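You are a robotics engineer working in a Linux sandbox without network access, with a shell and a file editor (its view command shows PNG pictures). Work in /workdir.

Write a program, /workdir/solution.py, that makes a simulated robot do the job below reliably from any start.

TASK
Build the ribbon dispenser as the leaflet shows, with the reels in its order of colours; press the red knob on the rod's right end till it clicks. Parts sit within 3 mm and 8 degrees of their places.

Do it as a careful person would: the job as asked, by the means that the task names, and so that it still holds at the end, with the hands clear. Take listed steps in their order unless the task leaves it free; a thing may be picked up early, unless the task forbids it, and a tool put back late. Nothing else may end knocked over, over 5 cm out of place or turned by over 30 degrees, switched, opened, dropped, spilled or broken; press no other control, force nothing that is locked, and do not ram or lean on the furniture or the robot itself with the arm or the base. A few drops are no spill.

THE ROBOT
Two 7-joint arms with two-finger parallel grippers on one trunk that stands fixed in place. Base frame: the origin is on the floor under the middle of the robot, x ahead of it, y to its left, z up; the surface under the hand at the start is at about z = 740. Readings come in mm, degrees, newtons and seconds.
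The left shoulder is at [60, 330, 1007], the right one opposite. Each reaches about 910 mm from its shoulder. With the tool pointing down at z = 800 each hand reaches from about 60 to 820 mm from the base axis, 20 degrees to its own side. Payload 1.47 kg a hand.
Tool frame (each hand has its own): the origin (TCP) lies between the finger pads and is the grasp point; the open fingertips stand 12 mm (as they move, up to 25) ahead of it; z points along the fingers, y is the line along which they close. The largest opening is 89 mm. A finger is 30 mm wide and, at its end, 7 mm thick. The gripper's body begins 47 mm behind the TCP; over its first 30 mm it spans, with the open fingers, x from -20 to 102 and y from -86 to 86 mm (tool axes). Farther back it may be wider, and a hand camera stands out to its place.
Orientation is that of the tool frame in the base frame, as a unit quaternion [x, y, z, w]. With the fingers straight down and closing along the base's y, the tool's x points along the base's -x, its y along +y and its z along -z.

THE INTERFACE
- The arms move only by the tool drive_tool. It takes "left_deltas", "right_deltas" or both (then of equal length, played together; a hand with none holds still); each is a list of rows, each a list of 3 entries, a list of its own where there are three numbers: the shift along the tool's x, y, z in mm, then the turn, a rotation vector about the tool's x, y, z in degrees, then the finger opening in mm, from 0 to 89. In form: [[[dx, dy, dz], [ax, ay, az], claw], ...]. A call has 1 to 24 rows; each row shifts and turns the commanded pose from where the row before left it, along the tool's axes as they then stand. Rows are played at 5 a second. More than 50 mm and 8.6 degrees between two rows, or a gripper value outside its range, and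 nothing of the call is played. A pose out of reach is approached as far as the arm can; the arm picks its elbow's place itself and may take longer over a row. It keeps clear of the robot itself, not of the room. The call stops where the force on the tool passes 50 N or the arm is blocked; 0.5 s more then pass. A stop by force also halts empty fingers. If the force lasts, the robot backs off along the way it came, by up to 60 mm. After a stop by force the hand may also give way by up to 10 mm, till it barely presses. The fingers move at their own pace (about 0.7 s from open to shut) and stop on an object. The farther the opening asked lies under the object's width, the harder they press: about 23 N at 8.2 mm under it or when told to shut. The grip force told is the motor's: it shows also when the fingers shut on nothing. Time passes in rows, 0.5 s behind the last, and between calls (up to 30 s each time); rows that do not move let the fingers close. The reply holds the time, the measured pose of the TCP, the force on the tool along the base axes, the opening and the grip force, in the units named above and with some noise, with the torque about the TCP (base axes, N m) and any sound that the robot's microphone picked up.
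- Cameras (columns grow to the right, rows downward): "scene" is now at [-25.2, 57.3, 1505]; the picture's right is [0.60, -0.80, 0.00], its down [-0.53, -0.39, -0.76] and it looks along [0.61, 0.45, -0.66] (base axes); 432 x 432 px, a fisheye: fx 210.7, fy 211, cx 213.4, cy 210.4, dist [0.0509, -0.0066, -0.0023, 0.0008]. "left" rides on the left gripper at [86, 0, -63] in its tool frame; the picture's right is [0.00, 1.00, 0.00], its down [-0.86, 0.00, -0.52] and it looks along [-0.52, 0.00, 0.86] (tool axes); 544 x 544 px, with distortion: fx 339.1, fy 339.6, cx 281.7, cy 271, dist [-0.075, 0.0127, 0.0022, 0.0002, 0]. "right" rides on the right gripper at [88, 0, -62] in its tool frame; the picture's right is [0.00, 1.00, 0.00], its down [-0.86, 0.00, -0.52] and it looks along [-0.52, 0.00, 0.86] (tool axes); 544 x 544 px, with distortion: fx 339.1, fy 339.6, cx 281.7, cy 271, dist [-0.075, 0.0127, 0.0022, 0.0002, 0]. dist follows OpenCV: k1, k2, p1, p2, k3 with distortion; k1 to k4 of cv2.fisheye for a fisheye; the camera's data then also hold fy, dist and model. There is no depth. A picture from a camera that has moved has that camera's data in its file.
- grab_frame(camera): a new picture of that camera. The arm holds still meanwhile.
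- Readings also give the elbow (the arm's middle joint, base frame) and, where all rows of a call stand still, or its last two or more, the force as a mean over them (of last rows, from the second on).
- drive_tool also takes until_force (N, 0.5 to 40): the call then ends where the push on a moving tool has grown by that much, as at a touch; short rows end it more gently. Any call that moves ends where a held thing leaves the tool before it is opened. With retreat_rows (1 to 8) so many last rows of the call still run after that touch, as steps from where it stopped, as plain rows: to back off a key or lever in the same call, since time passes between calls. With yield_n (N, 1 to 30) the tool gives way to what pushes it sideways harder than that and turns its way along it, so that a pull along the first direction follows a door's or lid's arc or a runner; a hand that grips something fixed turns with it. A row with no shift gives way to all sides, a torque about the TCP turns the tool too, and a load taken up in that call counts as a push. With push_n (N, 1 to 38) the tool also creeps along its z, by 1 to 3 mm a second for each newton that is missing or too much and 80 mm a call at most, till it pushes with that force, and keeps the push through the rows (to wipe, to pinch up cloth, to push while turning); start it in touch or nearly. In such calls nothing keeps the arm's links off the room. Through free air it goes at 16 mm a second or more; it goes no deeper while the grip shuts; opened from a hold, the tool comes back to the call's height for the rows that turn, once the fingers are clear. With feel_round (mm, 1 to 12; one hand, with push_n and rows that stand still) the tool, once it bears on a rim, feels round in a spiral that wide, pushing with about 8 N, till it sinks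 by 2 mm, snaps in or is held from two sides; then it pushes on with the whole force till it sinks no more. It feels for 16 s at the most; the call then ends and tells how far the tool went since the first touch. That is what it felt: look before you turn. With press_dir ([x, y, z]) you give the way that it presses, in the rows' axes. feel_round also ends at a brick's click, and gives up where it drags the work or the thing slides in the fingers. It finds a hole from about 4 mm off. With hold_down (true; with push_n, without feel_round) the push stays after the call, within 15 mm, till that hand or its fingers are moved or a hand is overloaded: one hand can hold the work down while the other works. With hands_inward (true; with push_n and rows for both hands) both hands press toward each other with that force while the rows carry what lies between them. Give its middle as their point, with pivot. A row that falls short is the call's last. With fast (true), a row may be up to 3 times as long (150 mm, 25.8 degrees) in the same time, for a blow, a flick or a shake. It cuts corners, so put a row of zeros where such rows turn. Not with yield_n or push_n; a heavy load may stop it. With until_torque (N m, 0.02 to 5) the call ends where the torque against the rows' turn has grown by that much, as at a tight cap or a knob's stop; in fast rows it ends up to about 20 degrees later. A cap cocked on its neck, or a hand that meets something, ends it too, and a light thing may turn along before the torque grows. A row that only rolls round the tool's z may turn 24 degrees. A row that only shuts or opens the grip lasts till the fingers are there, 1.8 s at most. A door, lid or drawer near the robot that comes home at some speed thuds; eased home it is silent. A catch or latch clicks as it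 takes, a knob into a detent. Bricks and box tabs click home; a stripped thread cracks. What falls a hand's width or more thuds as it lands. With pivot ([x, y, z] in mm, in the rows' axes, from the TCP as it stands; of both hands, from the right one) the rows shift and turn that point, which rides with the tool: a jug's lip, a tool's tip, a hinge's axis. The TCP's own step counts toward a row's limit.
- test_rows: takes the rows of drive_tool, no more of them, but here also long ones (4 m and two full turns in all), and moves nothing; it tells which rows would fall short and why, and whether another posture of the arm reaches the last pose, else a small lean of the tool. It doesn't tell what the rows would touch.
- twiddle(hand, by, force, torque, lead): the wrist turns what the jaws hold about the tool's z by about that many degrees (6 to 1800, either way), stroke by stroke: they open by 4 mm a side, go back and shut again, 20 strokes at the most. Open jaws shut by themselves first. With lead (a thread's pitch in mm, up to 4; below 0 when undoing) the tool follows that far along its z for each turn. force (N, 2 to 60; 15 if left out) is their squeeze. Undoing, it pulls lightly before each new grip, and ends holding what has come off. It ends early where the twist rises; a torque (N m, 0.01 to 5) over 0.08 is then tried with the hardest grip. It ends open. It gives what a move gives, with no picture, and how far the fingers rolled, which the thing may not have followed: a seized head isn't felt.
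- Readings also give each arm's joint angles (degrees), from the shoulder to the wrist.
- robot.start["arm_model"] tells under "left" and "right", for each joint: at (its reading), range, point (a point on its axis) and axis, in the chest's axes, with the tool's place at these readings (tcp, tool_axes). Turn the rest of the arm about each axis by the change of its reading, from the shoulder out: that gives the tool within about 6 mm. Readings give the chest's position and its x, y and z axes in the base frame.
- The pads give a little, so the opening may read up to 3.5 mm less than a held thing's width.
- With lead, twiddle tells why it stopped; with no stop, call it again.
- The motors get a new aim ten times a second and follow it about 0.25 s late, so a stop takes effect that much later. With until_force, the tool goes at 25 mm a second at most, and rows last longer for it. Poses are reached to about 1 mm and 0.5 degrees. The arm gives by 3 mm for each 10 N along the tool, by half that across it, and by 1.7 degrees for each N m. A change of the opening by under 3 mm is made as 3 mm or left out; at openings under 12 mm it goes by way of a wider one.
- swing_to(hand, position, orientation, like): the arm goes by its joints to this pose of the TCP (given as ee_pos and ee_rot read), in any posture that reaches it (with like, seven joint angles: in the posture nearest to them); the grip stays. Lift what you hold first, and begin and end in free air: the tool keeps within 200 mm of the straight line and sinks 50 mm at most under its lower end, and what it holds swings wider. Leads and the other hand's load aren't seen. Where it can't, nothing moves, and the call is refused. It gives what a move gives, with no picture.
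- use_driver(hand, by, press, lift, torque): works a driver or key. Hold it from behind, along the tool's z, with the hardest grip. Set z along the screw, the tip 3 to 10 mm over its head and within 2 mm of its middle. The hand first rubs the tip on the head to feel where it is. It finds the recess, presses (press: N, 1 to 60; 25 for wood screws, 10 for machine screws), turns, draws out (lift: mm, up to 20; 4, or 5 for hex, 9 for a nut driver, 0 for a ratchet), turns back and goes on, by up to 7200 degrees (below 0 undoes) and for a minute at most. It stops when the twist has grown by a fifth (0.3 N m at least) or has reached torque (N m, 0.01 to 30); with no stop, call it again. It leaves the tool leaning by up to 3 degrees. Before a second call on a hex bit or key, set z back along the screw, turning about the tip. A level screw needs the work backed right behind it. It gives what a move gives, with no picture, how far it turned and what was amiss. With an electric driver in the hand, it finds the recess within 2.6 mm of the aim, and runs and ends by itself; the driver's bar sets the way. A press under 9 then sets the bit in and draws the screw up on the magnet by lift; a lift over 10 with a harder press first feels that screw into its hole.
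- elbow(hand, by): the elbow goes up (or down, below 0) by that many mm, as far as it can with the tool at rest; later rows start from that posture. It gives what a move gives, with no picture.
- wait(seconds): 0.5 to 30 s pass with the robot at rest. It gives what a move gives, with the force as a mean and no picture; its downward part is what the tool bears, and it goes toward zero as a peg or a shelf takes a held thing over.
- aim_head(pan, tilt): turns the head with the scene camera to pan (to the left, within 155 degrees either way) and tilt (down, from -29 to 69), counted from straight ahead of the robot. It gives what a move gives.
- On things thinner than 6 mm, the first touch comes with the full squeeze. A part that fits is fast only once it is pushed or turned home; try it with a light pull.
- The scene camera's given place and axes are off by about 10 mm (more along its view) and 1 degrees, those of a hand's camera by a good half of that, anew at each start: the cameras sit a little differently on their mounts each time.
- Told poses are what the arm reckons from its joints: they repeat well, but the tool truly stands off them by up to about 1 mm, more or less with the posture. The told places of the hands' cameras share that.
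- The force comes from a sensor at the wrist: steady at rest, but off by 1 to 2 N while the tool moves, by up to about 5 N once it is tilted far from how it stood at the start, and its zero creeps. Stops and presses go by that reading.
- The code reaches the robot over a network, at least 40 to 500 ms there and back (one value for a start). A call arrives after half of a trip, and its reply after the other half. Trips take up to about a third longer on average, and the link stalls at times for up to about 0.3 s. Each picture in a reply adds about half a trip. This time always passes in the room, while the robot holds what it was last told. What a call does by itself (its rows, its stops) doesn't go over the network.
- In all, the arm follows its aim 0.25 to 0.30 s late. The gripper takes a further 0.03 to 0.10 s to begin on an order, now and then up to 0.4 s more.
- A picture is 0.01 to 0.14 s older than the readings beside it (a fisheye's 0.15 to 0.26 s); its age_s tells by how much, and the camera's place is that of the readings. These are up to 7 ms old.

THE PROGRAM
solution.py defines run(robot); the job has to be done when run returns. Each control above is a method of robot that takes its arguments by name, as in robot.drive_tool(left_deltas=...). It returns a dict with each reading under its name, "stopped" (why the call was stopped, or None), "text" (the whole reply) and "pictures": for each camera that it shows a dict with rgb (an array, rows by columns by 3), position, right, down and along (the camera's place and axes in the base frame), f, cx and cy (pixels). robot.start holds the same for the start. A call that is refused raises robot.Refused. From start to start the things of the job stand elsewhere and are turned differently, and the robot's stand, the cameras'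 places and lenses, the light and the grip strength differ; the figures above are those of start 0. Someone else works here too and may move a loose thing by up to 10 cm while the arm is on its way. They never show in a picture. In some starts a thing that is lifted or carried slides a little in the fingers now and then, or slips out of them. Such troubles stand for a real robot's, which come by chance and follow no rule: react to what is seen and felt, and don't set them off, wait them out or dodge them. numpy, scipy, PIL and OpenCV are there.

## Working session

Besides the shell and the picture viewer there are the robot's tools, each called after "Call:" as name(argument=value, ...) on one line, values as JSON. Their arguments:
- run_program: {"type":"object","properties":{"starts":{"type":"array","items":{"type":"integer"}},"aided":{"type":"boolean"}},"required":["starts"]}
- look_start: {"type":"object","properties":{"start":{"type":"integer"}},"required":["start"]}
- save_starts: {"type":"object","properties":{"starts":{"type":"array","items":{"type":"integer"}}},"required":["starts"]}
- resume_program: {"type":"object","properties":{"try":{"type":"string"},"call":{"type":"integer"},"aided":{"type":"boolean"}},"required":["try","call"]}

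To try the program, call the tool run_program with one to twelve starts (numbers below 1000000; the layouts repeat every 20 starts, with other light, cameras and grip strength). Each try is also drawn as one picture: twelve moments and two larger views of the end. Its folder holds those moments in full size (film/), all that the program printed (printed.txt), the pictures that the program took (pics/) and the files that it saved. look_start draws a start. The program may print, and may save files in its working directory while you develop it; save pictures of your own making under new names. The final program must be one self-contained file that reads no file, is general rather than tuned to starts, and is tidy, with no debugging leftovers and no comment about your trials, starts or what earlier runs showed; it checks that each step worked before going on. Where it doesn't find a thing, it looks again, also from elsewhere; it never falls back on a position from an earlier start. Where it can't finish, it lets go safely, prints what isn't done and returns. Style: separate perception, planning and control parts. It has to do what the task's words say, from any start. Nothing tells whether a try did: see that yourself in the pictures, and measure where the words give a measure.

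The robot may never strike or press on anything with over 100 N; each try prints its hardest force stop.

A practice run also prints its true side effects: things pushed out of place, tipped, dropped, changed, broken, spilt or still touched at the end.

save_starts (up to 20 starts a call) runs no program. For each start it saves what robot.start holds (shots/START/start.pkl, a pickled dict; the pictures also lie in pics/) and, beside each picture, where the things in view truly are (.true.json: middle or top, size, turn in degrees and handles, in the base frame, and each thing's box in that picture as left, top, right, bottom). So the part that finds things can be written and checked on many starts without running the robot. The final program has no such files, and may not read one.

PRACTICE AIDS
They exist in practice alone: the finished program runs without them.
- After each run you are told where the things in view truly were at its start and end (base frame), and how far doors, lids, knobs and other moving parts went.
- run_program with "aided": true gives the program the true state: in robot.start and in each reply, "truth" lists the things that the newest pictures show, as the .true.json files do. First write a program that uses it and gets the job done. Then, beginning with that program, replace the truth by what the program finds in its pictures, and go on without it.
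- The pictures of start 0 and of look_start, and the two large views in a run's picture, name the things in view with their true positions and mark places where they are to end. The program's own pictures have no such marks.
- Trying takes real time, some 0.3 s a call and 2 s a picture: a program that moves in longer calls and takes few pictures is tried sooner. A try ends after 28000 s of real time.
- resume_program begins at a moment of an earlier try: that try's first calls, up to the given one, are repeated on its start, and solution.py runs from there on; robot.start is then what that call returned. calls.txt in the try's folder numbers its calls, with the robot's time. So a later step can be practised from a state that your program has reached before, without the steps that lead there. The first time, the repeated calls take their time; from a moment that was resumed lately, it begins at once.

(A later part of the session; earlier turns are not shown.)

```bash
cd /workdir; ls; wc src/*; cat src/a_*.py src/b_*.py
```

```text
data
dev
pics
runs
shots
solution.py
src
src_v1
src_v2
src_v3
src_v4
src_v5
start0
   108    358   2880 src/a_geometry.py
   276   1798  13013 src/b_models.py
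   289   1648  13608 src/c_sight.py
   538   3322  28103 src/d_scene.py
   478   3440  25864 src/e_planning.py
   159    866   7915 src/f_control.py
   651   3532  32708 src/g_job.py
   117    933   8028 src/z_dev.py
  2616  15897 132119 total
"""Builds the ribbon dispenser with two arms.

Parts: geometry, models, perception, planning, control, and the job itself.
Lengths are in mm, angles in degrees, poses are 4 x 4 matrices in the base frame.
"""
import contextlib
import copy
import functools
import itertools

import cv2
import numpy as np
from scipy.spatial import cKDTree
from scipy.spatial.transform import Rotation

# ---------------------------------------------------------------------------
# Geometry
# ---------------------------------------------------------------------------

UP = np.array([0.0, 0.0, 1.0])


def shift(x=0.0, y=0.0, z=0.0):
    pose = np.eye(4)
    pose[:3, 3] = x, y, z
    return pose


def turn(x=0.0, y=0.0, z=0.0):
    """The turn by a rotation vector."""
    pose = np.eye(4)
    pose[:3, :3] = Rotation.from_rotvec([x, y, z], degrees=True).as_matrix()
    return pose


def twist(six):
    return shift(*six[:3]) @ turn(*six[3:6])


def twists(sixes):
    poses = np.tile(np.eye(4), (len(sixes), 1, 1))
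    poses[:, :3, :3], poses[:, :3, 3] = Rotation.from_rotvec(sixes[:, 3:], degrees=True).as_matrix(), sixes[:, :3]
    return poses


def untwist(pose):
    return np.r_[pose[:3, 3], Rotation.from_matrix(pose[:3, :3]).as_rotvec(degrees=True)]


def frame(origin, x, z):
    """The pose with this z axis and an x axis as near to the given one as can be."""
    z = unit(z)
    y = unit(np.cross(z, x))
    pose = shift(*origin)
    pose[:3, :3] = np.column_stack([np.cross(y, z), y, z])
    return pose


def inverse(pose):
    out = np.eye(4)
    out[:3, :3] = pose[:3, :3].T
    out[:3, 3] = -pose[:3, :3].T @ pose[:3, 3]
    return out


def carry(pose, points):
    return np.asarray(points, float) @ pose[:3, :3].T + pose[:3, 3]


def carry_all(poses, points):
    return points @ np.swapaxes(poses[..., :3, :3], -1, -2) + poses[..., None, :3, 3]


def rolled(poses, toward):
    """The poses turned about their x axes, till their z axes point as nearly as they can this way."""
    out = poses.copy()
    out[..., :3, 1] = unit(np.cross(toward + 1e-6, poses[..., :3, 0]))
    out[..., :3, 2] = np.cross(poses[..., :3, 0], out[..., :3, 1])
    return out


def unit(vector):
    vector = np.asarray(vector, float)
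    return vector / np.maximum(np.linalg.norm(vector, axis=-1, keepdims=True), 1e-12)


def wrap(angle):
    return (angle + 180.0) % 360.0 - 180.0


def yaw_of(pose):
    return float(np.degrees(np.arctan2(pose[1, 0], pose[0, 0])))


def angle_between(a, b):
    return float(np.degrees(np.arccos(np.clip(unit(a) @ unit(b), -1.0, 1.0))))


def apart(a, b):
    """Distance and angle between two poses."""
    six = untwist(inverse(a) @ b)
    return float(np.linalg.norm(six[:3])), float(np.linalg.norm(six[3:]))


def blend(a, b, share):
    """The pose that lies this share of the way from a to b."""
    return a @ twist(share * untwist(inverse(a) @ b))



# ---------------------------------------------------------------------------
# Models: the shapes of the things, and of the hand
# ---------------------------------------------------------------------------

PITCH = 31.0          # from slot to slot on the board
SLOT_Y = 11.0         # the slots lie this far behind the board's middle
SLOT_FLOOR = 4.0
BOARD_TOP = 14.0
RIB_TOP = 21.0
AXLE_Z = 44.0         # the rod's height over the table
CHEEK_FACE = 80.5     # the cheeks' outer faces, from the board's middle
BAR_Y, BAR_Z = -31.0, 27.0
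ROD_HALF = 96.5
ROD_NECK = -79.5      # where the rod's head meets its shaft
KNOB_HALF = 9.5
FINGER_HALF = 16.0    # half a finger's width


class Box:
    """A box between two corners, given in the frame pose."""

    def __init__(self, low, high, pose=np.eye(4)):
        self.low, self.high = np.minimum(low, high).astype(float), np.maximum(low, high).astype(float)
        self.pose = pose

    def at(self, pose, margin=0.0):
        return Box(self.low - margin, self.high + margin, pose @ self.pose)

    def gap(self, points):
        """How far the points are outside; below zero, inside."""
        local = carry(inverse(self.pose), points)
        over = np.maximum(self.low - local, local - self.high)
        return np.linalg.norm(np.maximum(over, 0.0), axis=-1) + np.minimum(over.max(axis=-1), 0.0)

    def crossing(self, points, eye):
        """Where the lines from the points to the eye enter and leave the box, and their ways."""
        back = inverse(self.pose)
        points = carry(back, points)
        way = carry(back, eye) - points
        length = np.linalg.norm(way, axis=1)
        way = way / length[:, None] + 1e-9
        a, b = (self.low - points) / way, (self.high - points) / way
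        enter = np.maximum(np.minimum(a, b).max(axis=1), 0.6)
        return enter, np.minimum(np.maximum(a, b).min(axis=1), length), way

    def hides(self, points, eye):
        enter, leave, _ = self.crossing(points, eye)
        return leave > enter

    def lattice(self, spacing):
        axes = [np.linspace(a, b, int(np.ceil((b - a) / spacing)) + 1) for a, b in zip(self.low, self.high)]
        return np.stack(np.meshgrid(*axes), axis=-1).reshape(-1, 3)

    def centreline(self):
        return carry(self.pose, np.linspace(0, 1, 25)[:, None] * [0, 0, self.high[2]])

    def skin(self, spacing):
        points = self.lattice(spacing)
        outside = (np.isclose(points, self.low) | np.isclose(points, self.high)).any(axis=1)
        return carry(self.pose, points[outside])


class Shape:
    """A rigid shape: its creases, its solid, boxes that enclose it, and its flanks if it is round about x."""

    def __init__(self, creases, solid, boxes, flanks=()):
        self.solid, self.boxes, self.flanks = solid, boxes, flanks
        self.hull = Box(np.min([box.low for box in boxes], axis=0), np.max([box.high for box in boxes], axis=0))
        self.middle = (self.hull.low + self.hull.high) / 2
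        samples = [self.sample(crease) for crease in creases]
        self.points, self.tangents = (np.vstack(column) for column in zip(*samples))
        lattice = self.hull.lattice(2.0)
        steps = np.vstack([np.eye(3), -np.eye(3)]) * 1.5
        deep = np.all([solid(*(lattice + step).T) & (self.hull.gap(lattice + step) < 0) for step in steps], axis=0)
        self.core = np.random.default_rng(0).permutation(lattice[deep])[:300]
        self.skin = np.vstack([box.skin(6.0) for box in boxes])

    @staticmethod
    def sample(line, spacing=2.0):
        line = np.asarray(line, float)
        legs = np.diff(line, axis=0)
        run = np.r_[0.0, np.cumsum(np.linalg.norm(legs, axis=1))]
        count = max(1, int(run[-1] / spacing))
        at = (np.arange(count) + 0.5) / count * run[-1]
        leg = np.searchsorted(run, at) - 1
        return line[leg] + unit(legs[leg]) * (at - run[leg])[:, None], unit(legs[leg])

    def edges(self, eye):
        """Points on the creases and on the outline seen from the eye, with their tangents."""
        samples = [(self.points, self.tangents)]
        distance, side = np.hypot(eye[1], eye[2]), np.arctan2(eye[2], eye[1])
        for (x0, r0), (x1, r1) in self.flanks:
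            share = (r0 + (r1 - r0) / (x1 - x0) * (eye[0] - x0)) / max(distance, 1e-6)
            if abs(share) < 1:
                for angle in side + np.arccos(share) * np.array([-1, 1]):
                    c, s = np.cos(angle), np.sin(angle)
                    samples.append(self.sample([(x0, r0 * c, r0 * s), (x1, r1 * c, r1 * s)]))
        return tuple(np.vstack(column) for column in zip(*samples))

    def hides(self, points, eye):
        enter, leave, way = self.hull.crossing(points, eye)
        hidden = leave > enter
        depth = enter[hidden, None] + (leave - enter)[hidden, None] * np.linspace(0.03, 0.99, 28) ** 1.4
        probes = points[hidden, None] + way[hidden, None] * depth[..., None]
        hidden[hidden] = self.solid(*np.moveaxis(probes, -1, 0)).any(axis=1)
        return hidden


def rectangle(x0, x1, y0, y1, z):
    corners = [(x0, y0, z), (x1, y0, z), (x1, y1, z), (x0, y1, z)]
    return [[corners[i - 1], corners[i]] for i in range(4)]


def circle(x, radius, z=0.0):
    angle = np.linspace(0, 2 * np.pi, 73)
    return np.column_stack([np.full(73, x), radius * np.cos(angle), z + radius * np.sin(angle)])


def board_shape():
    """x runs from left to right, y to the back, z up from the table."""
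    creases = rectangle(-92, 92, -45, 45, BOARD_TOP)
    for x in PITCH * (np.arange(6) - 2.5):
        creases += rectangle(x - 3.5, x + 3.5, SLOT_Y - 22.5, SLOT_Y + 22.5, BOARD_TOP)
    for x, side in itertools.product(PITCH * (np.arange(5) - 2), (-1, 1)):
        creases += rectangle(x - 11, x + 11, SLOT_Y + 16 * side, SLOT_Y + 22 * side, RIB_TOP)

    def solid(x, y, z):
        u, v = np.abs(x - PITCH * np.clip(np.round(x / PITCH), -2, 2)), np.abs(y - SLOT_Y)
        slot = (np.abs(u - PITCH / 2) < 3.6) & (v < 22.6)
        rib = (u < 10.9) & (v > 16.1) & (v < 21.9) & (z < RIB_TOP - 0.1)
        return (z < BOARD_TOP - 0.1) & (np.abs(x) < 91.9) & (np.abs(y) < 44.9) & ~slot | rib

    ribs = [Box([-73, SLOT_Y + 16 * side, BOARD_TOP], [73, SLOT_Y + 22 * side, RIB_TOP]) for side in (-1, 1)]
    return Shape(creases, solid, [Box([-92, -45, 0], [92, 45, BOARD_TOP])] + ribs)


def holder_shape(x, y, top, posts):
    def solid(a, b, c):
        return (np.abs(a) < x - 0.1) & (np.abs(b) < y - 0.1) & (c < top - 0.1)

    return Shape(rectangle(-x, x, -y, y, top) + rectangle(-x, x, -y, y, 0.0), solid,
                 [Box([-x, -y, 0], [x, y, top])] + posts)


def plate_shape(arm):
    """A divider, or with its arm toward -y a cheek. x runs through it, z up from the middle of its foot."""
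    first = np.arctan2(-26, 22) + np.arccos(14 / np.hypot(26, 22))
    angle = np.linspace(first, np.pi - first, 25)
    arc = np.column_stack([14 * np.cos(angle), 40 + 14 * np.sin(angle)])
    rest = [(-22, 14), (-22, 0)]
    boxes = [Box([-3, -22, 0], [3, 22, 24]), Box([-3, -19, 24], [3, 19, 36]), Box([-3, -15, 36], [3, 15, 54])]
    if arm:
        rest = [(-19.8, 21.7), (-29.5, 29.3), (-37.4, 29.3), (-37.4, 19), (-46.6, 19), (-46.6, 29.3),
                (-52, 29.3), (-52, 10.6), (-22, 10.6), (-22, 0)]
        boxes.append(Box([-3, -52, 10.6], [3, -19, 29.3]))
    corners = [arc[-1], *rest, (22, 0), (22, 14), arc[0]]
    creases = [[(-2.9, *corner), (2.9, *corner)] for corner in rest[1:] + [(22, 0)]]
    for x in (-2.9, 2.9):
        creases += [[(x, *a), (x, *b)] for a, b in zip(corners, corners[1:])]
        creases += [np.column_stack([np.full(len(arc), x), arc]), circle(x, 5, 40)]
    face = np.zeros((560, 760), np.uint8)
    cv2.fillPoly(face, [np.round((np.vstack([arc, corners[1:-1]]) + [53, 1]) * 10).astype(np.int32)], 1)
    cv2.circle(face, (530, 410), 50, 0, -1)
    face = cv2.erode(face, np.ones((5, 5))) > 0

    def solid(x, y, z):
        row, column = np.clip(z * 10 + 10.5, 0, 559).astype(int), np.clip(y * 10 + 530.5, 0, 759).astype(int)
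        return face[row, column] & (np.abs(x) < 2.8)

    return Shape(creases, solid, boxes)


def round_shape(profile, rings, flanks, boxes, bore=0.0):
    """A shape that is round about x; profile and rings are pairs of x and radius."""
    xs, radii = np.array(profile, float).T

    def solid(x, y, z):
        radius = np.hypot(y, z)
        return (radius < np.interp(x, xs, radii) - 0.12) & (radius >= bore) & (x > xs[0] + 0.1) & (x < xs[-1] - 0.1)

    return Shape([circle(*ring) for ring in rings], solid, [Box([a, -r, -r], [b, r, r]) for a, b, r in boxes], flanks)


def reel_shape():
    profile = [(-11, 28), (-9.5, 28), (-9.49, 26.5), (9.49, 26.5), (9.5, 28), (11, 28)]
    rings = [(x, r) for x in (-11, 11) for r in (28, 22, 12, 7)] + profile[2:4]
    shape = round_shape(profile, rings, [profile[2:4]], [(-11, 11, 28)], bore=7.1)
    shape.boxes = [Box([-11, -y, -z], [11, y, z]) for y, z in ((28, 10), (26, 20), (20, 26), (10, 28))]
    shape.skin = np.vstack([circle(x, 28)[::3] for x in (-11, 0, 11)])
    return shape


def rod_shape():
    """The head lies toward -x."""
    profile = [(-96.5, 8), (-93.5, 11), (-81, 11), (ROD_NECK, 9.5), (ROD_NECK + 0.01, 4), (94, 4), (ROD_HALF, 2)]
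    return round_shape(profile, profile, [profile[i:i + 2] for i in (0, 1, 4, 5)],
                       [(-ROD_HALF, ROD_NECK, 11), (ROD_NECK, ROD_HALF, 4)])


def knob_shape():
    """The bore opens toward -x."""
    profile = [(-KNOB_HALF, 9), (-7.5, 11), (6.5, 11), (KNOB_HALF, 8)]
    return round_shape(profile, profile + [(-KNOB_HALF, 5.2)], [profile[1:3], profile[2:4]],
                       [(-KNOB_HALF, KNOB_HALF, 11)])


def bar_shape():
    profile = [(-86.5, 6.5), (-83.5, 6.5), (-83.49, 3.8), (83.49, 3.8), (83.5, 6.5), (86.5, 6.5)]
    return round_shape(profile, profile[:2] + profile[4:], [profile[i:i + 2] for i in (0, 2, 4)],
                       [(-86.5, -83.5, 6.5), (-83.5, 83.5, 4), (83.5, 86.5, 6.5)])


def fingers_shape():
    """The dark outline that the open fingers show to their own camera, in the tool frame."""
    creases, boxes = [], []
    for side in (-1, 1):
        inner, outer = 45.2 * side, 52.1 * side
        creases += [[(-16, inner, 7.7), (-16, inner, -21.9)], [(-12, inner, 11.7), (12, inner, 11.7)],
                    [(16, outer, 8.1), (16, outer, -3.9)], [(14, 47.2 * side, 12.3), (14, 50.7 * side, 12.3)]]
        boxes.append(Box([-16, inner, -30], [16, outer, 12.3]))
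    return Shape(creases, lambda x, y, z: np.zeros(np.shape(x), bool), boxes)


SHAPES = {
    "board": board_shape(),
    "reel holder": holder_shape(128, 28, 8, [Box([-122, -24, 8], [122, 24, 15])]),
    "plate holder": holder_shape(112, 32, 14, []),
    "rod holder": holder_shape(75, 45, 8, [Box([x, y, 8], [x + 12, y + 18, 25]) for x in (-63, 51) for y in (-41, 23)]),
    "cheek": plate_shape(arm=True),
    "divider": plate_shape(arm=False),
    "reel": reel_shape(),
    "rod": rod_shape(),
    "knob": knob_shape(),
    "bar": bar_shape(),
    "fingers": fingers_shape(),
}

# The seats of each holder: the kinds of part that a seat may hold, and the seat's place.
SEATS = {
    "reel holder": [(("reel",), shift(54.0 * (i - 2), 0, 38)) for i in range(5)],
    "plate holder": [(("divider", "cheek"), shift(37.6 * (i - 2.5), 0, 4)) for i in range(6)],
    "rod holder": [(("rod",), shift(-2, 32, 24)), (("knob",), shift(0, 0, 19)), (("bar",), shift(0, -32, 24))],
}


def places():
    """Where the parts belong on the board: the slots and the bays from left to right, then rod, knob and bar."""
    return ([shift(PITCH * (i - 2.5), SLOT_Y, SLOT_FLOOR) for i in range(6)],
            [shift(PITCH * (i - 2), SLOT_Y, AXLE_Z) for i in range(5)],
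            shift(-CHEEK_FACE - 1 - ROD_NECK, SLOT_Y, AXLE_Z), shift(CHEEK_FACE + KNOB_HALF + 1, SLOT_Y, AXLE_Z),
            shift(0, BAR_Y, BAR_Z))


SLOTS, BAYS, ROD_PLACE, KNOB_PLACE, BAR_PLACE = places()
ALL_PLACES = {"cheek": SLOTS[::5], "divider": SLOTS[1:5], "reel": BAYS, "rod": [ROD_PLACE], "knob": [KNOB_PLACE],
              "bar": [BAR_PLACE]}


def fingertip(opening):
    """How far the fingertips stand ahead of the TCP."""
    return np.sqrt(55.0 ** 2 - (opening / 2 - 8.9) ** 2) - 30.0


def hand_boxes(opening):
    """Boxes that enclose a hand, in its tool frame: first the fingers, last the camera and the wrist."""
    tip, half = fingertip(opening), opening / 2
    boxes = []
    for y0, y1, z0, z1, x in ((half, half + 7.5, tip - 10, tip, FINGER_HALF),
                              (half, half + 12.5, tip - 42, tip - 10, FINGER_HALF),
                              (half - 6, half + 20, tip - 58, tip - 38, 18),
                              (0, max(50, half + 40), -80, tip - 54, 18)):
        boxes += [Box([-x, y0 * side, z0], [x, y1 * side, z1]) for side in (-1, 1)]
    return boxes + [Box([-38, -52, -165], [38, 52, -47]), Box([-66, -21, -136], [-38, 21, -84]),
                    Box([38, -26, -110], [106, 26, -47]), Box([-52, -52, -300], [52, 52, -165])]
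```

```bash
cd /workdir; cat src/c_*.py
```

```text
# ---------------------------------------------------------------------------
# Perception, first half: pictures, and fitting shapes to their edges
# ---------------------------------------------------------------------------

HANDS = ("left", "right")
CAMERA_MOUNT = frame([86.5, 0.0, -62.8], [0, 1, 0], [-0.5165, 0.0, 0.8563])
WOOD = (160, 128, 90)


class Link:
    """A pose that a fit may change. It is expected at mean, give or take spread (three shifts, three turns)."""

    def __init__(self, pose=np.eye(4), spread=(0, 0, 0, 0, 0, 0)):
        self.pose, self.mean, self.spread = pose, pose, np.array(spread, float)

    def strayed(self):
        return untwist(inverse(self.mean) @ self.pose)

    def nudge(self, step):
        self.pose = self.pose @ twist(step)


class Lens:
    """How a lens departs from its data: focal length (per cent), centre (pixels), distortion (per cent)."""

    def __init__(self):
        self.error, self.spread = np.zeros(4), np.array([0.3, 1.5, 1.5, 0.1])

    def strayed(self):
        return self.error

    def nudge(self, step):
        self.error = self.error + step


def pose_of(chain):
    return functools.reduce(np.matmul, [link.pose for link in chain])


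class Thing:
    """A thing and its pose on its parent, which is another thing or a hand."""

    def __init__(self, kind, parent, pose, spread):
        self.kind, self.shape, self.colour = kind, SHAPES.get(kind), None
        self.put(parent, pose, spread)

    def put(self, parent, pose, spread):
        self.parent, self.link = parent, Link(pose, spread)

    def chain(self, tools):
        if self.parent in HANDS:
            return tools[self.parent] + [self.link]
        return (self.parent.chain(tools) if self.parent else []) + [self.link]

    def in_hand(self):
        return self.parent in HANDS or self.parent is not None and self.parent.in_hand()

    def pose(self, tools=None):
        return pose_of(self.chain(tools))


def edge_field(image):
    """For each pixel the way of its edge as cosine and sine of twice the angle, scaled by how clear the edge is."""
    smooth = cv2.GaussianBlur(image.astype(np.float32), (0, 0), 0.8)
    gx, gy = (cv2.Sobel(smooth, cv2.CV_32F, *order, scale=0.125) for order in ((1, 0), (0, 1)))
    field = cv2.GaussianBlur(np.dstack([(gx * gx - gy * gy).sum(axis=2), 2 * (gx * gy).sum(axis=2)]), (0, 0), 0.8)
    return field / (np.linalg.norm(field, axis=2, keepdims=True) + 60.0)


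def doubled(directions):
    x, y = np.moveaxis(directions, -1, 0)
    return np.stack([x * x - y * y, 2 * x * y], axis=-1)


def pick(image, pixels):
    """The image's values at an array of rows by columns of pixels."""
    return cv2.remap(image, pixels.astype(np.float32), None, cv2.INTER_LINEAR)


def hsv(rgb):
    return cv2.cvtColor(rgb.astype(np.float32) / 255, cv2.COLOR_RGB2HSV)


def balance(rgb):
    """The picture with its colour cast and exposure evened out by the wood that it shows."""
    hue, saturation, brightness = np.moveaxis(hsv(rgb[::4, ::4]), -1, 0)
    wood = rgb[::4, ::4][(hue > 20) & (hue < 52) & (saturation > 0.22) & (saturation < 0.7) & (brightness > 0.3)]
    gain = np.array(WOOD) / np.median(wood, axis=0) if len(wood) > 300 else 1.0
    return np.clip(cv2.GaussianBlur(rgb, (0, 0), 0.6) * gain, 0, 255).astype(np.uint8)


class View:
    """A picture of a hand's camera, with the chains of links that lead to both tools as they then stood."""

    def __init__(self, picture, hand, mount, lens, tools, openings):
        self.picture, self.hand, self.lens, self.tools, self.openings = picture, hand, lens, tools, openings
        self.chain = tools[hand] + [mount]
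        self.rgb = np.ascontiguousarray(picture["rgb"])
        self.light = cv2.GaussianBlur(self.rgb.astype(np.float32) ** 2 / 255, (0, 0), 0.6)
        self.field = edge_field(self.rgb)
        self.balanced = balance(self.rgb)

    @property
    def eye(self):
        return pose_of(self.chain)[:3, 3]

    def moved(self, tools, openings):
        """This view as it would be with the hands at other poses; good only for asking what it shows."""
        view = copy.copy(self)
        view.tools, view.openings = {hand: [Link(pose)] for hand, pose in tools.items()}, openings
        view.chain = view.tools[self.hand] + self.chain[-1:]
        return view

    def project(self, points, lens_step=0.0):
        data, error = self.picture, self.lens.error + lens_step
        k1, k2, p1, p2, k3 = data["dist"]
        x, y, z = np.moveaxis(carry(inverse(pose_of(self.chain)), points), -1, 0)
        x, y = x / np.maximum(z, 1e-3), y / np.maximum(z, 1e-3)
        rr = np.minimum(x * x + y * y, 4.0)
        radial = 1 + rr * (k1 + error[3] / 100 + rr * (k2 + rr * k3))
        u = x * radial + 2 * p1 * x * y + p2 * (rr + 2 * x * x)
        v = y * radial + p1 * (rr + 2 * y * y) + 2 * p2 * x * y
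        zoom = 1 + error[0] / 100
        pixels = np.stack([u * data["f"] * zoom + data["cx"] + error[1],
                           v * data["fy"] * zoom + data["cy"] + error[2]], axis=-1)
        return np.where(rr[..., None] < 4.0, pixels, -100.0)

    def shows(self, points, things=(), hands=HANDS):
        """Which points lie in the picture, with none of these things and hands before them."""
        pixels, eye = self.project(points), self.eye
        seen = np.all((pixels > 4) & (pixels < np.array(self.rgb.shape[1::-1]) - 5), axis=1)
        for hand in hands:
            boxes = hand_boxes(self.openings[hand])
            for box in boxes[:-2] if hand == self.hand else boxes:
                seen[seen] = ~box.at(pose_of(self.tools[hand]), 0.7).hides(points[seen], eye)
        for thing in things:
            back = inverse(thing.pose(self.tools))
            seen[seen] = ~thing.shape.hides(carry(back, points[seen]), carry(back, eye))
        return seen

    def colours(self, points):
        """Hue (degrees), saturation and brightness (0 to 1) where the points appear."""
        return hsv(pick(self.balanced, self.project(points).reshape(-1, 1, 2)))[:, 0]

    def flatten(self, points):
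        """The picture laid on a grid of points, and where on it something is seen."""
        coarse = points[::3, ::3]
        seen = self.shows(coarse.reshape(-1, 3)).reshape(coarse.shape[:2]).astype(np.uint8)
        seen = cv2.resize(cv2.erode(seen, np.ones((3, 3))), points.shape[1::-1], interpolation=cv2.INTER_NEAREST)
        return pick(self.balanced, self.project(points)), seen > 0


class Trace:
    """The edge points of a thing that a view ought to show."""

    def __init__(self, view, thing, others):
        self.view, self.thing, self.chain = view, thing, thing.chain(view.tools)
        pose = pose_of(self.chain)
        points, tangents = thing.shape.edges(carry(inverse(pose), view.eye))
        if thing.kind == "fingers":
            seen = view.shows(carry(pose, points), hands=()) & (thing.parent == view.hand)
        else:
            seen = view.shows(carry(pose, points), {thing, *others})
        self.points, self.tangents = points[seen], tangents[seen]
        self.trust = np.ones(len(self.points))

    def project(self, poses=None):
        """The points in the base frame and in the picture, and the edges' normals there."""
        poses = pose_of(self.chain) if poses is None else poses
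        points = carry_all(poses, self.points)
        pixels = self.view.project(points)
        along = unit(self.view.project(carry_all(poses, self.points + 0.2 * self.tangents)) - pixels)
        return points, pixels, along[..., ::-1] * [-1, 1]

    def measure(self, reach):
        """How far the picture's edges lie off the points along the normals, and how clear they are."""
        _, pixels, normals = self.project()
        steps = np.arange(-reach - 1, reach + 1.01, 0.5)
        line = pixels[:, None] + steps[None, :, None] * normals[:, None]
        along = (normals[:, ::-1] * [1, -1])[:, None]
        light = np.mean([pick(self.view.light, line + side * along) for side in (-1.2, 0, 1.2)], axis=0)
        slope = np.linalg.norm(light[:, 2:] - light[:, :-2], axis=2)
        shade = np.sqrt(255 * np.maximum(light, 0))
        contrast = np.linalg.norm(shade[:, 2:] - shade[:, :-2], axis=2)
        peak = (slope[:, 1:-1] >= slope[:, :-2]) & (slope[:, 1:-1] > slope[:, 2:])
        merit = peak * slope[:, 1:-1] * np.exp(-2 * (steps[2:-2] / reach) ** 2)
        row, best = np.arange(len(pixels)), merit.argmax(axis=1) + 1
        before, top, after = slope[row, best - 1], slope[row, best], slope[row, best + 1]
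        offset = steps[best + 1] + 0.25 * (before - after) / np.minimum(before - 2 * top + after, -1e-6)
        clear = np.clip((contrast[row, best] - 3) / 12, 0, 1) * peak.any(axis=1)
        return np.clip(offset, -reach, reach), clear * self.trust

    def support(self, poses=None):
        """How much edge of the right way the picture has under each point."""
        _, pixels, normals = self.project(poses)
        field = pick(self.view.field, pixels.reshape(-1, len(self.points), 2)).reshape(pixels.shape)
        return (field * doubled(normals)).sum(axis=-1)

    def jacobian(self, columns, width):
        points, pixels, normals = self.project()

        def rate(moved):
            return ((moved - pixels) * normals).sum(axis=1) / 0.1

        pull = np.column_stack([rate(self.view.project(points + 0.1 * axis)) for axis in np.eye(3)])
        rows = np.zeros((len(points), width))
        for chain, sign in ((self.chain, 1), (self.view.chain, -1)):
            for depth, link in enumerate(chain):
                if link in columns:
                    pose = pose_of(chain[:depth + 1])
                    local = pull @ pose[:3, :3]
                    lever = np.radians(np.cross(carry(inverse(pose), points), local))
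                    rows[:, columns[link]] += sign * np.hstack([local, lever])
        if self.view.lens in columns:
            rows[:, columns[self.view.lens]] = np.column_stack(
                [rate(self.view.project(points, 0.1 * axis)) for axis in np.eye(4)])
        return rows


def traces_of(views, things, others):
    """The traces of the things in the views. Edges that run close beside others are hardly trusted."""
    found = []
    for view in views:
        traces = [trace for trace in (Trace(view, thing, others) for thing in things) if len(trace.points) > 2]
        if not traces:
            continue
        _, pixels, normals = (np.vstack(column) for column in zip(*(trace.project() for trace in traces)))
        a, b = cKDTree(pixels).query_pairs(5, output_type="ndarray").T
        across = np.abs(((pixels[a] - pixels[b]) * normals[a]).sum(axis=1))
        crowded = (np.abs((normals[a] * normals[b]).sum(axis=1)) > 0.95) & (across > 0.7) & (across < 3)
        trust = np.ones(len(pixels))
        trust[np.r_[a[crowded], b[crowded]]] = 0.1
        for trace, share in zip(traces, np.split(trust, np.cumsum([len(trace.points) for trace in traces]))):
            trace.trust = share
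        found += traces
    return found


def fit(traces, free, reaches):
    """Changes the free links and lenses till the traces lie on the pictures' edges, seeking ever nearer."""
    if not traces:
        return
    free = list(dict.fromkeys(free))
    ends = np.cumsum([len(item.spread) for item in free])
    columns = {item: slice(end - len(item.spread), end) for item, end in zip(free, ends)}
    stiffness = 1 / np.maximum(np.concatenate([item.spread for item in free]), 1e-4) ** 2
    for reach in reaches:
        offset, clear = (np.concatenate(column) for column in zip(*(trace.measure(reach) for trace in traces)))
        rows = np.vstack([trace.jacobian(columns, ends[-1]) for trace in traces])
        strayed = np.concatenate([item.strayed() for item in free])
        step = np.zeros(ends[-1])
        for scale in reach / np.array([2.0, 3.0, 4.0, 4.0]):
            weighted = rows.T * (clear / (1 + ((offset - rows @ step) / scale) ** 2) ** 2)
            step = np.linalg.solve(weighted @ rows + np.diag(stiffness), weighted @ offset - stiffness * strayed)
        for item in free:
            item.nudge(step[columns[item]])


def sweep(traces, link, spans, steps):
    """Sets the link to the pose on a grid about it (six spans and steps) where the traces have most support."""
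    axes = [np.arange(-int(span / step), int(span / step) + 1) * step for span, step in zip(spans, steps)]
    sixes = np.array(list(itertools.product(*axes)), float)
    moves = twists(sixes)
    support = -0.01 * np.linalg.norm(sixes / np.maximum(spans, 1e-6), axis=1)
    total = sum(len(trace.points) for trace in traces)
    for trace in traces:
        few = copy.copy(trace)
        stride = max(1, total // 250)
        few.points, few.tangents = trace.points[::stride], trace.tangents[::stride]
        if link in trace.chain:
            pivot = pose_of(trace.chain[:trace.chain.index(link) + 1])
            poses = pivot @ moves @ inverse(pivot) @ pose_of(trace.chain)
        else:
            pivot = pose_of(trace.view.chain)
            poses = pivot @ np.linalg.inv(moves) @ inverse(pivot) @ pose_of(trace.chain)
        support += few.support(poses).sum(axis=1) * stride / total
    link.nudge(sixes[support.argmax()])


def agreement(traces):
    """The share of the traces' points that lie on an edge of the picture."""
    hits = total = 0.0
    for trace in traces:
        offset, clear = trace.measure(2.5)
        hits += (np.minimum(clear * 2, trace.trust) * (np.abs(offset) < 0.8) * (trace.support() > 0.1)).sum()
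        total += trace.trust.sum()
    return hits / (total + 10)
```

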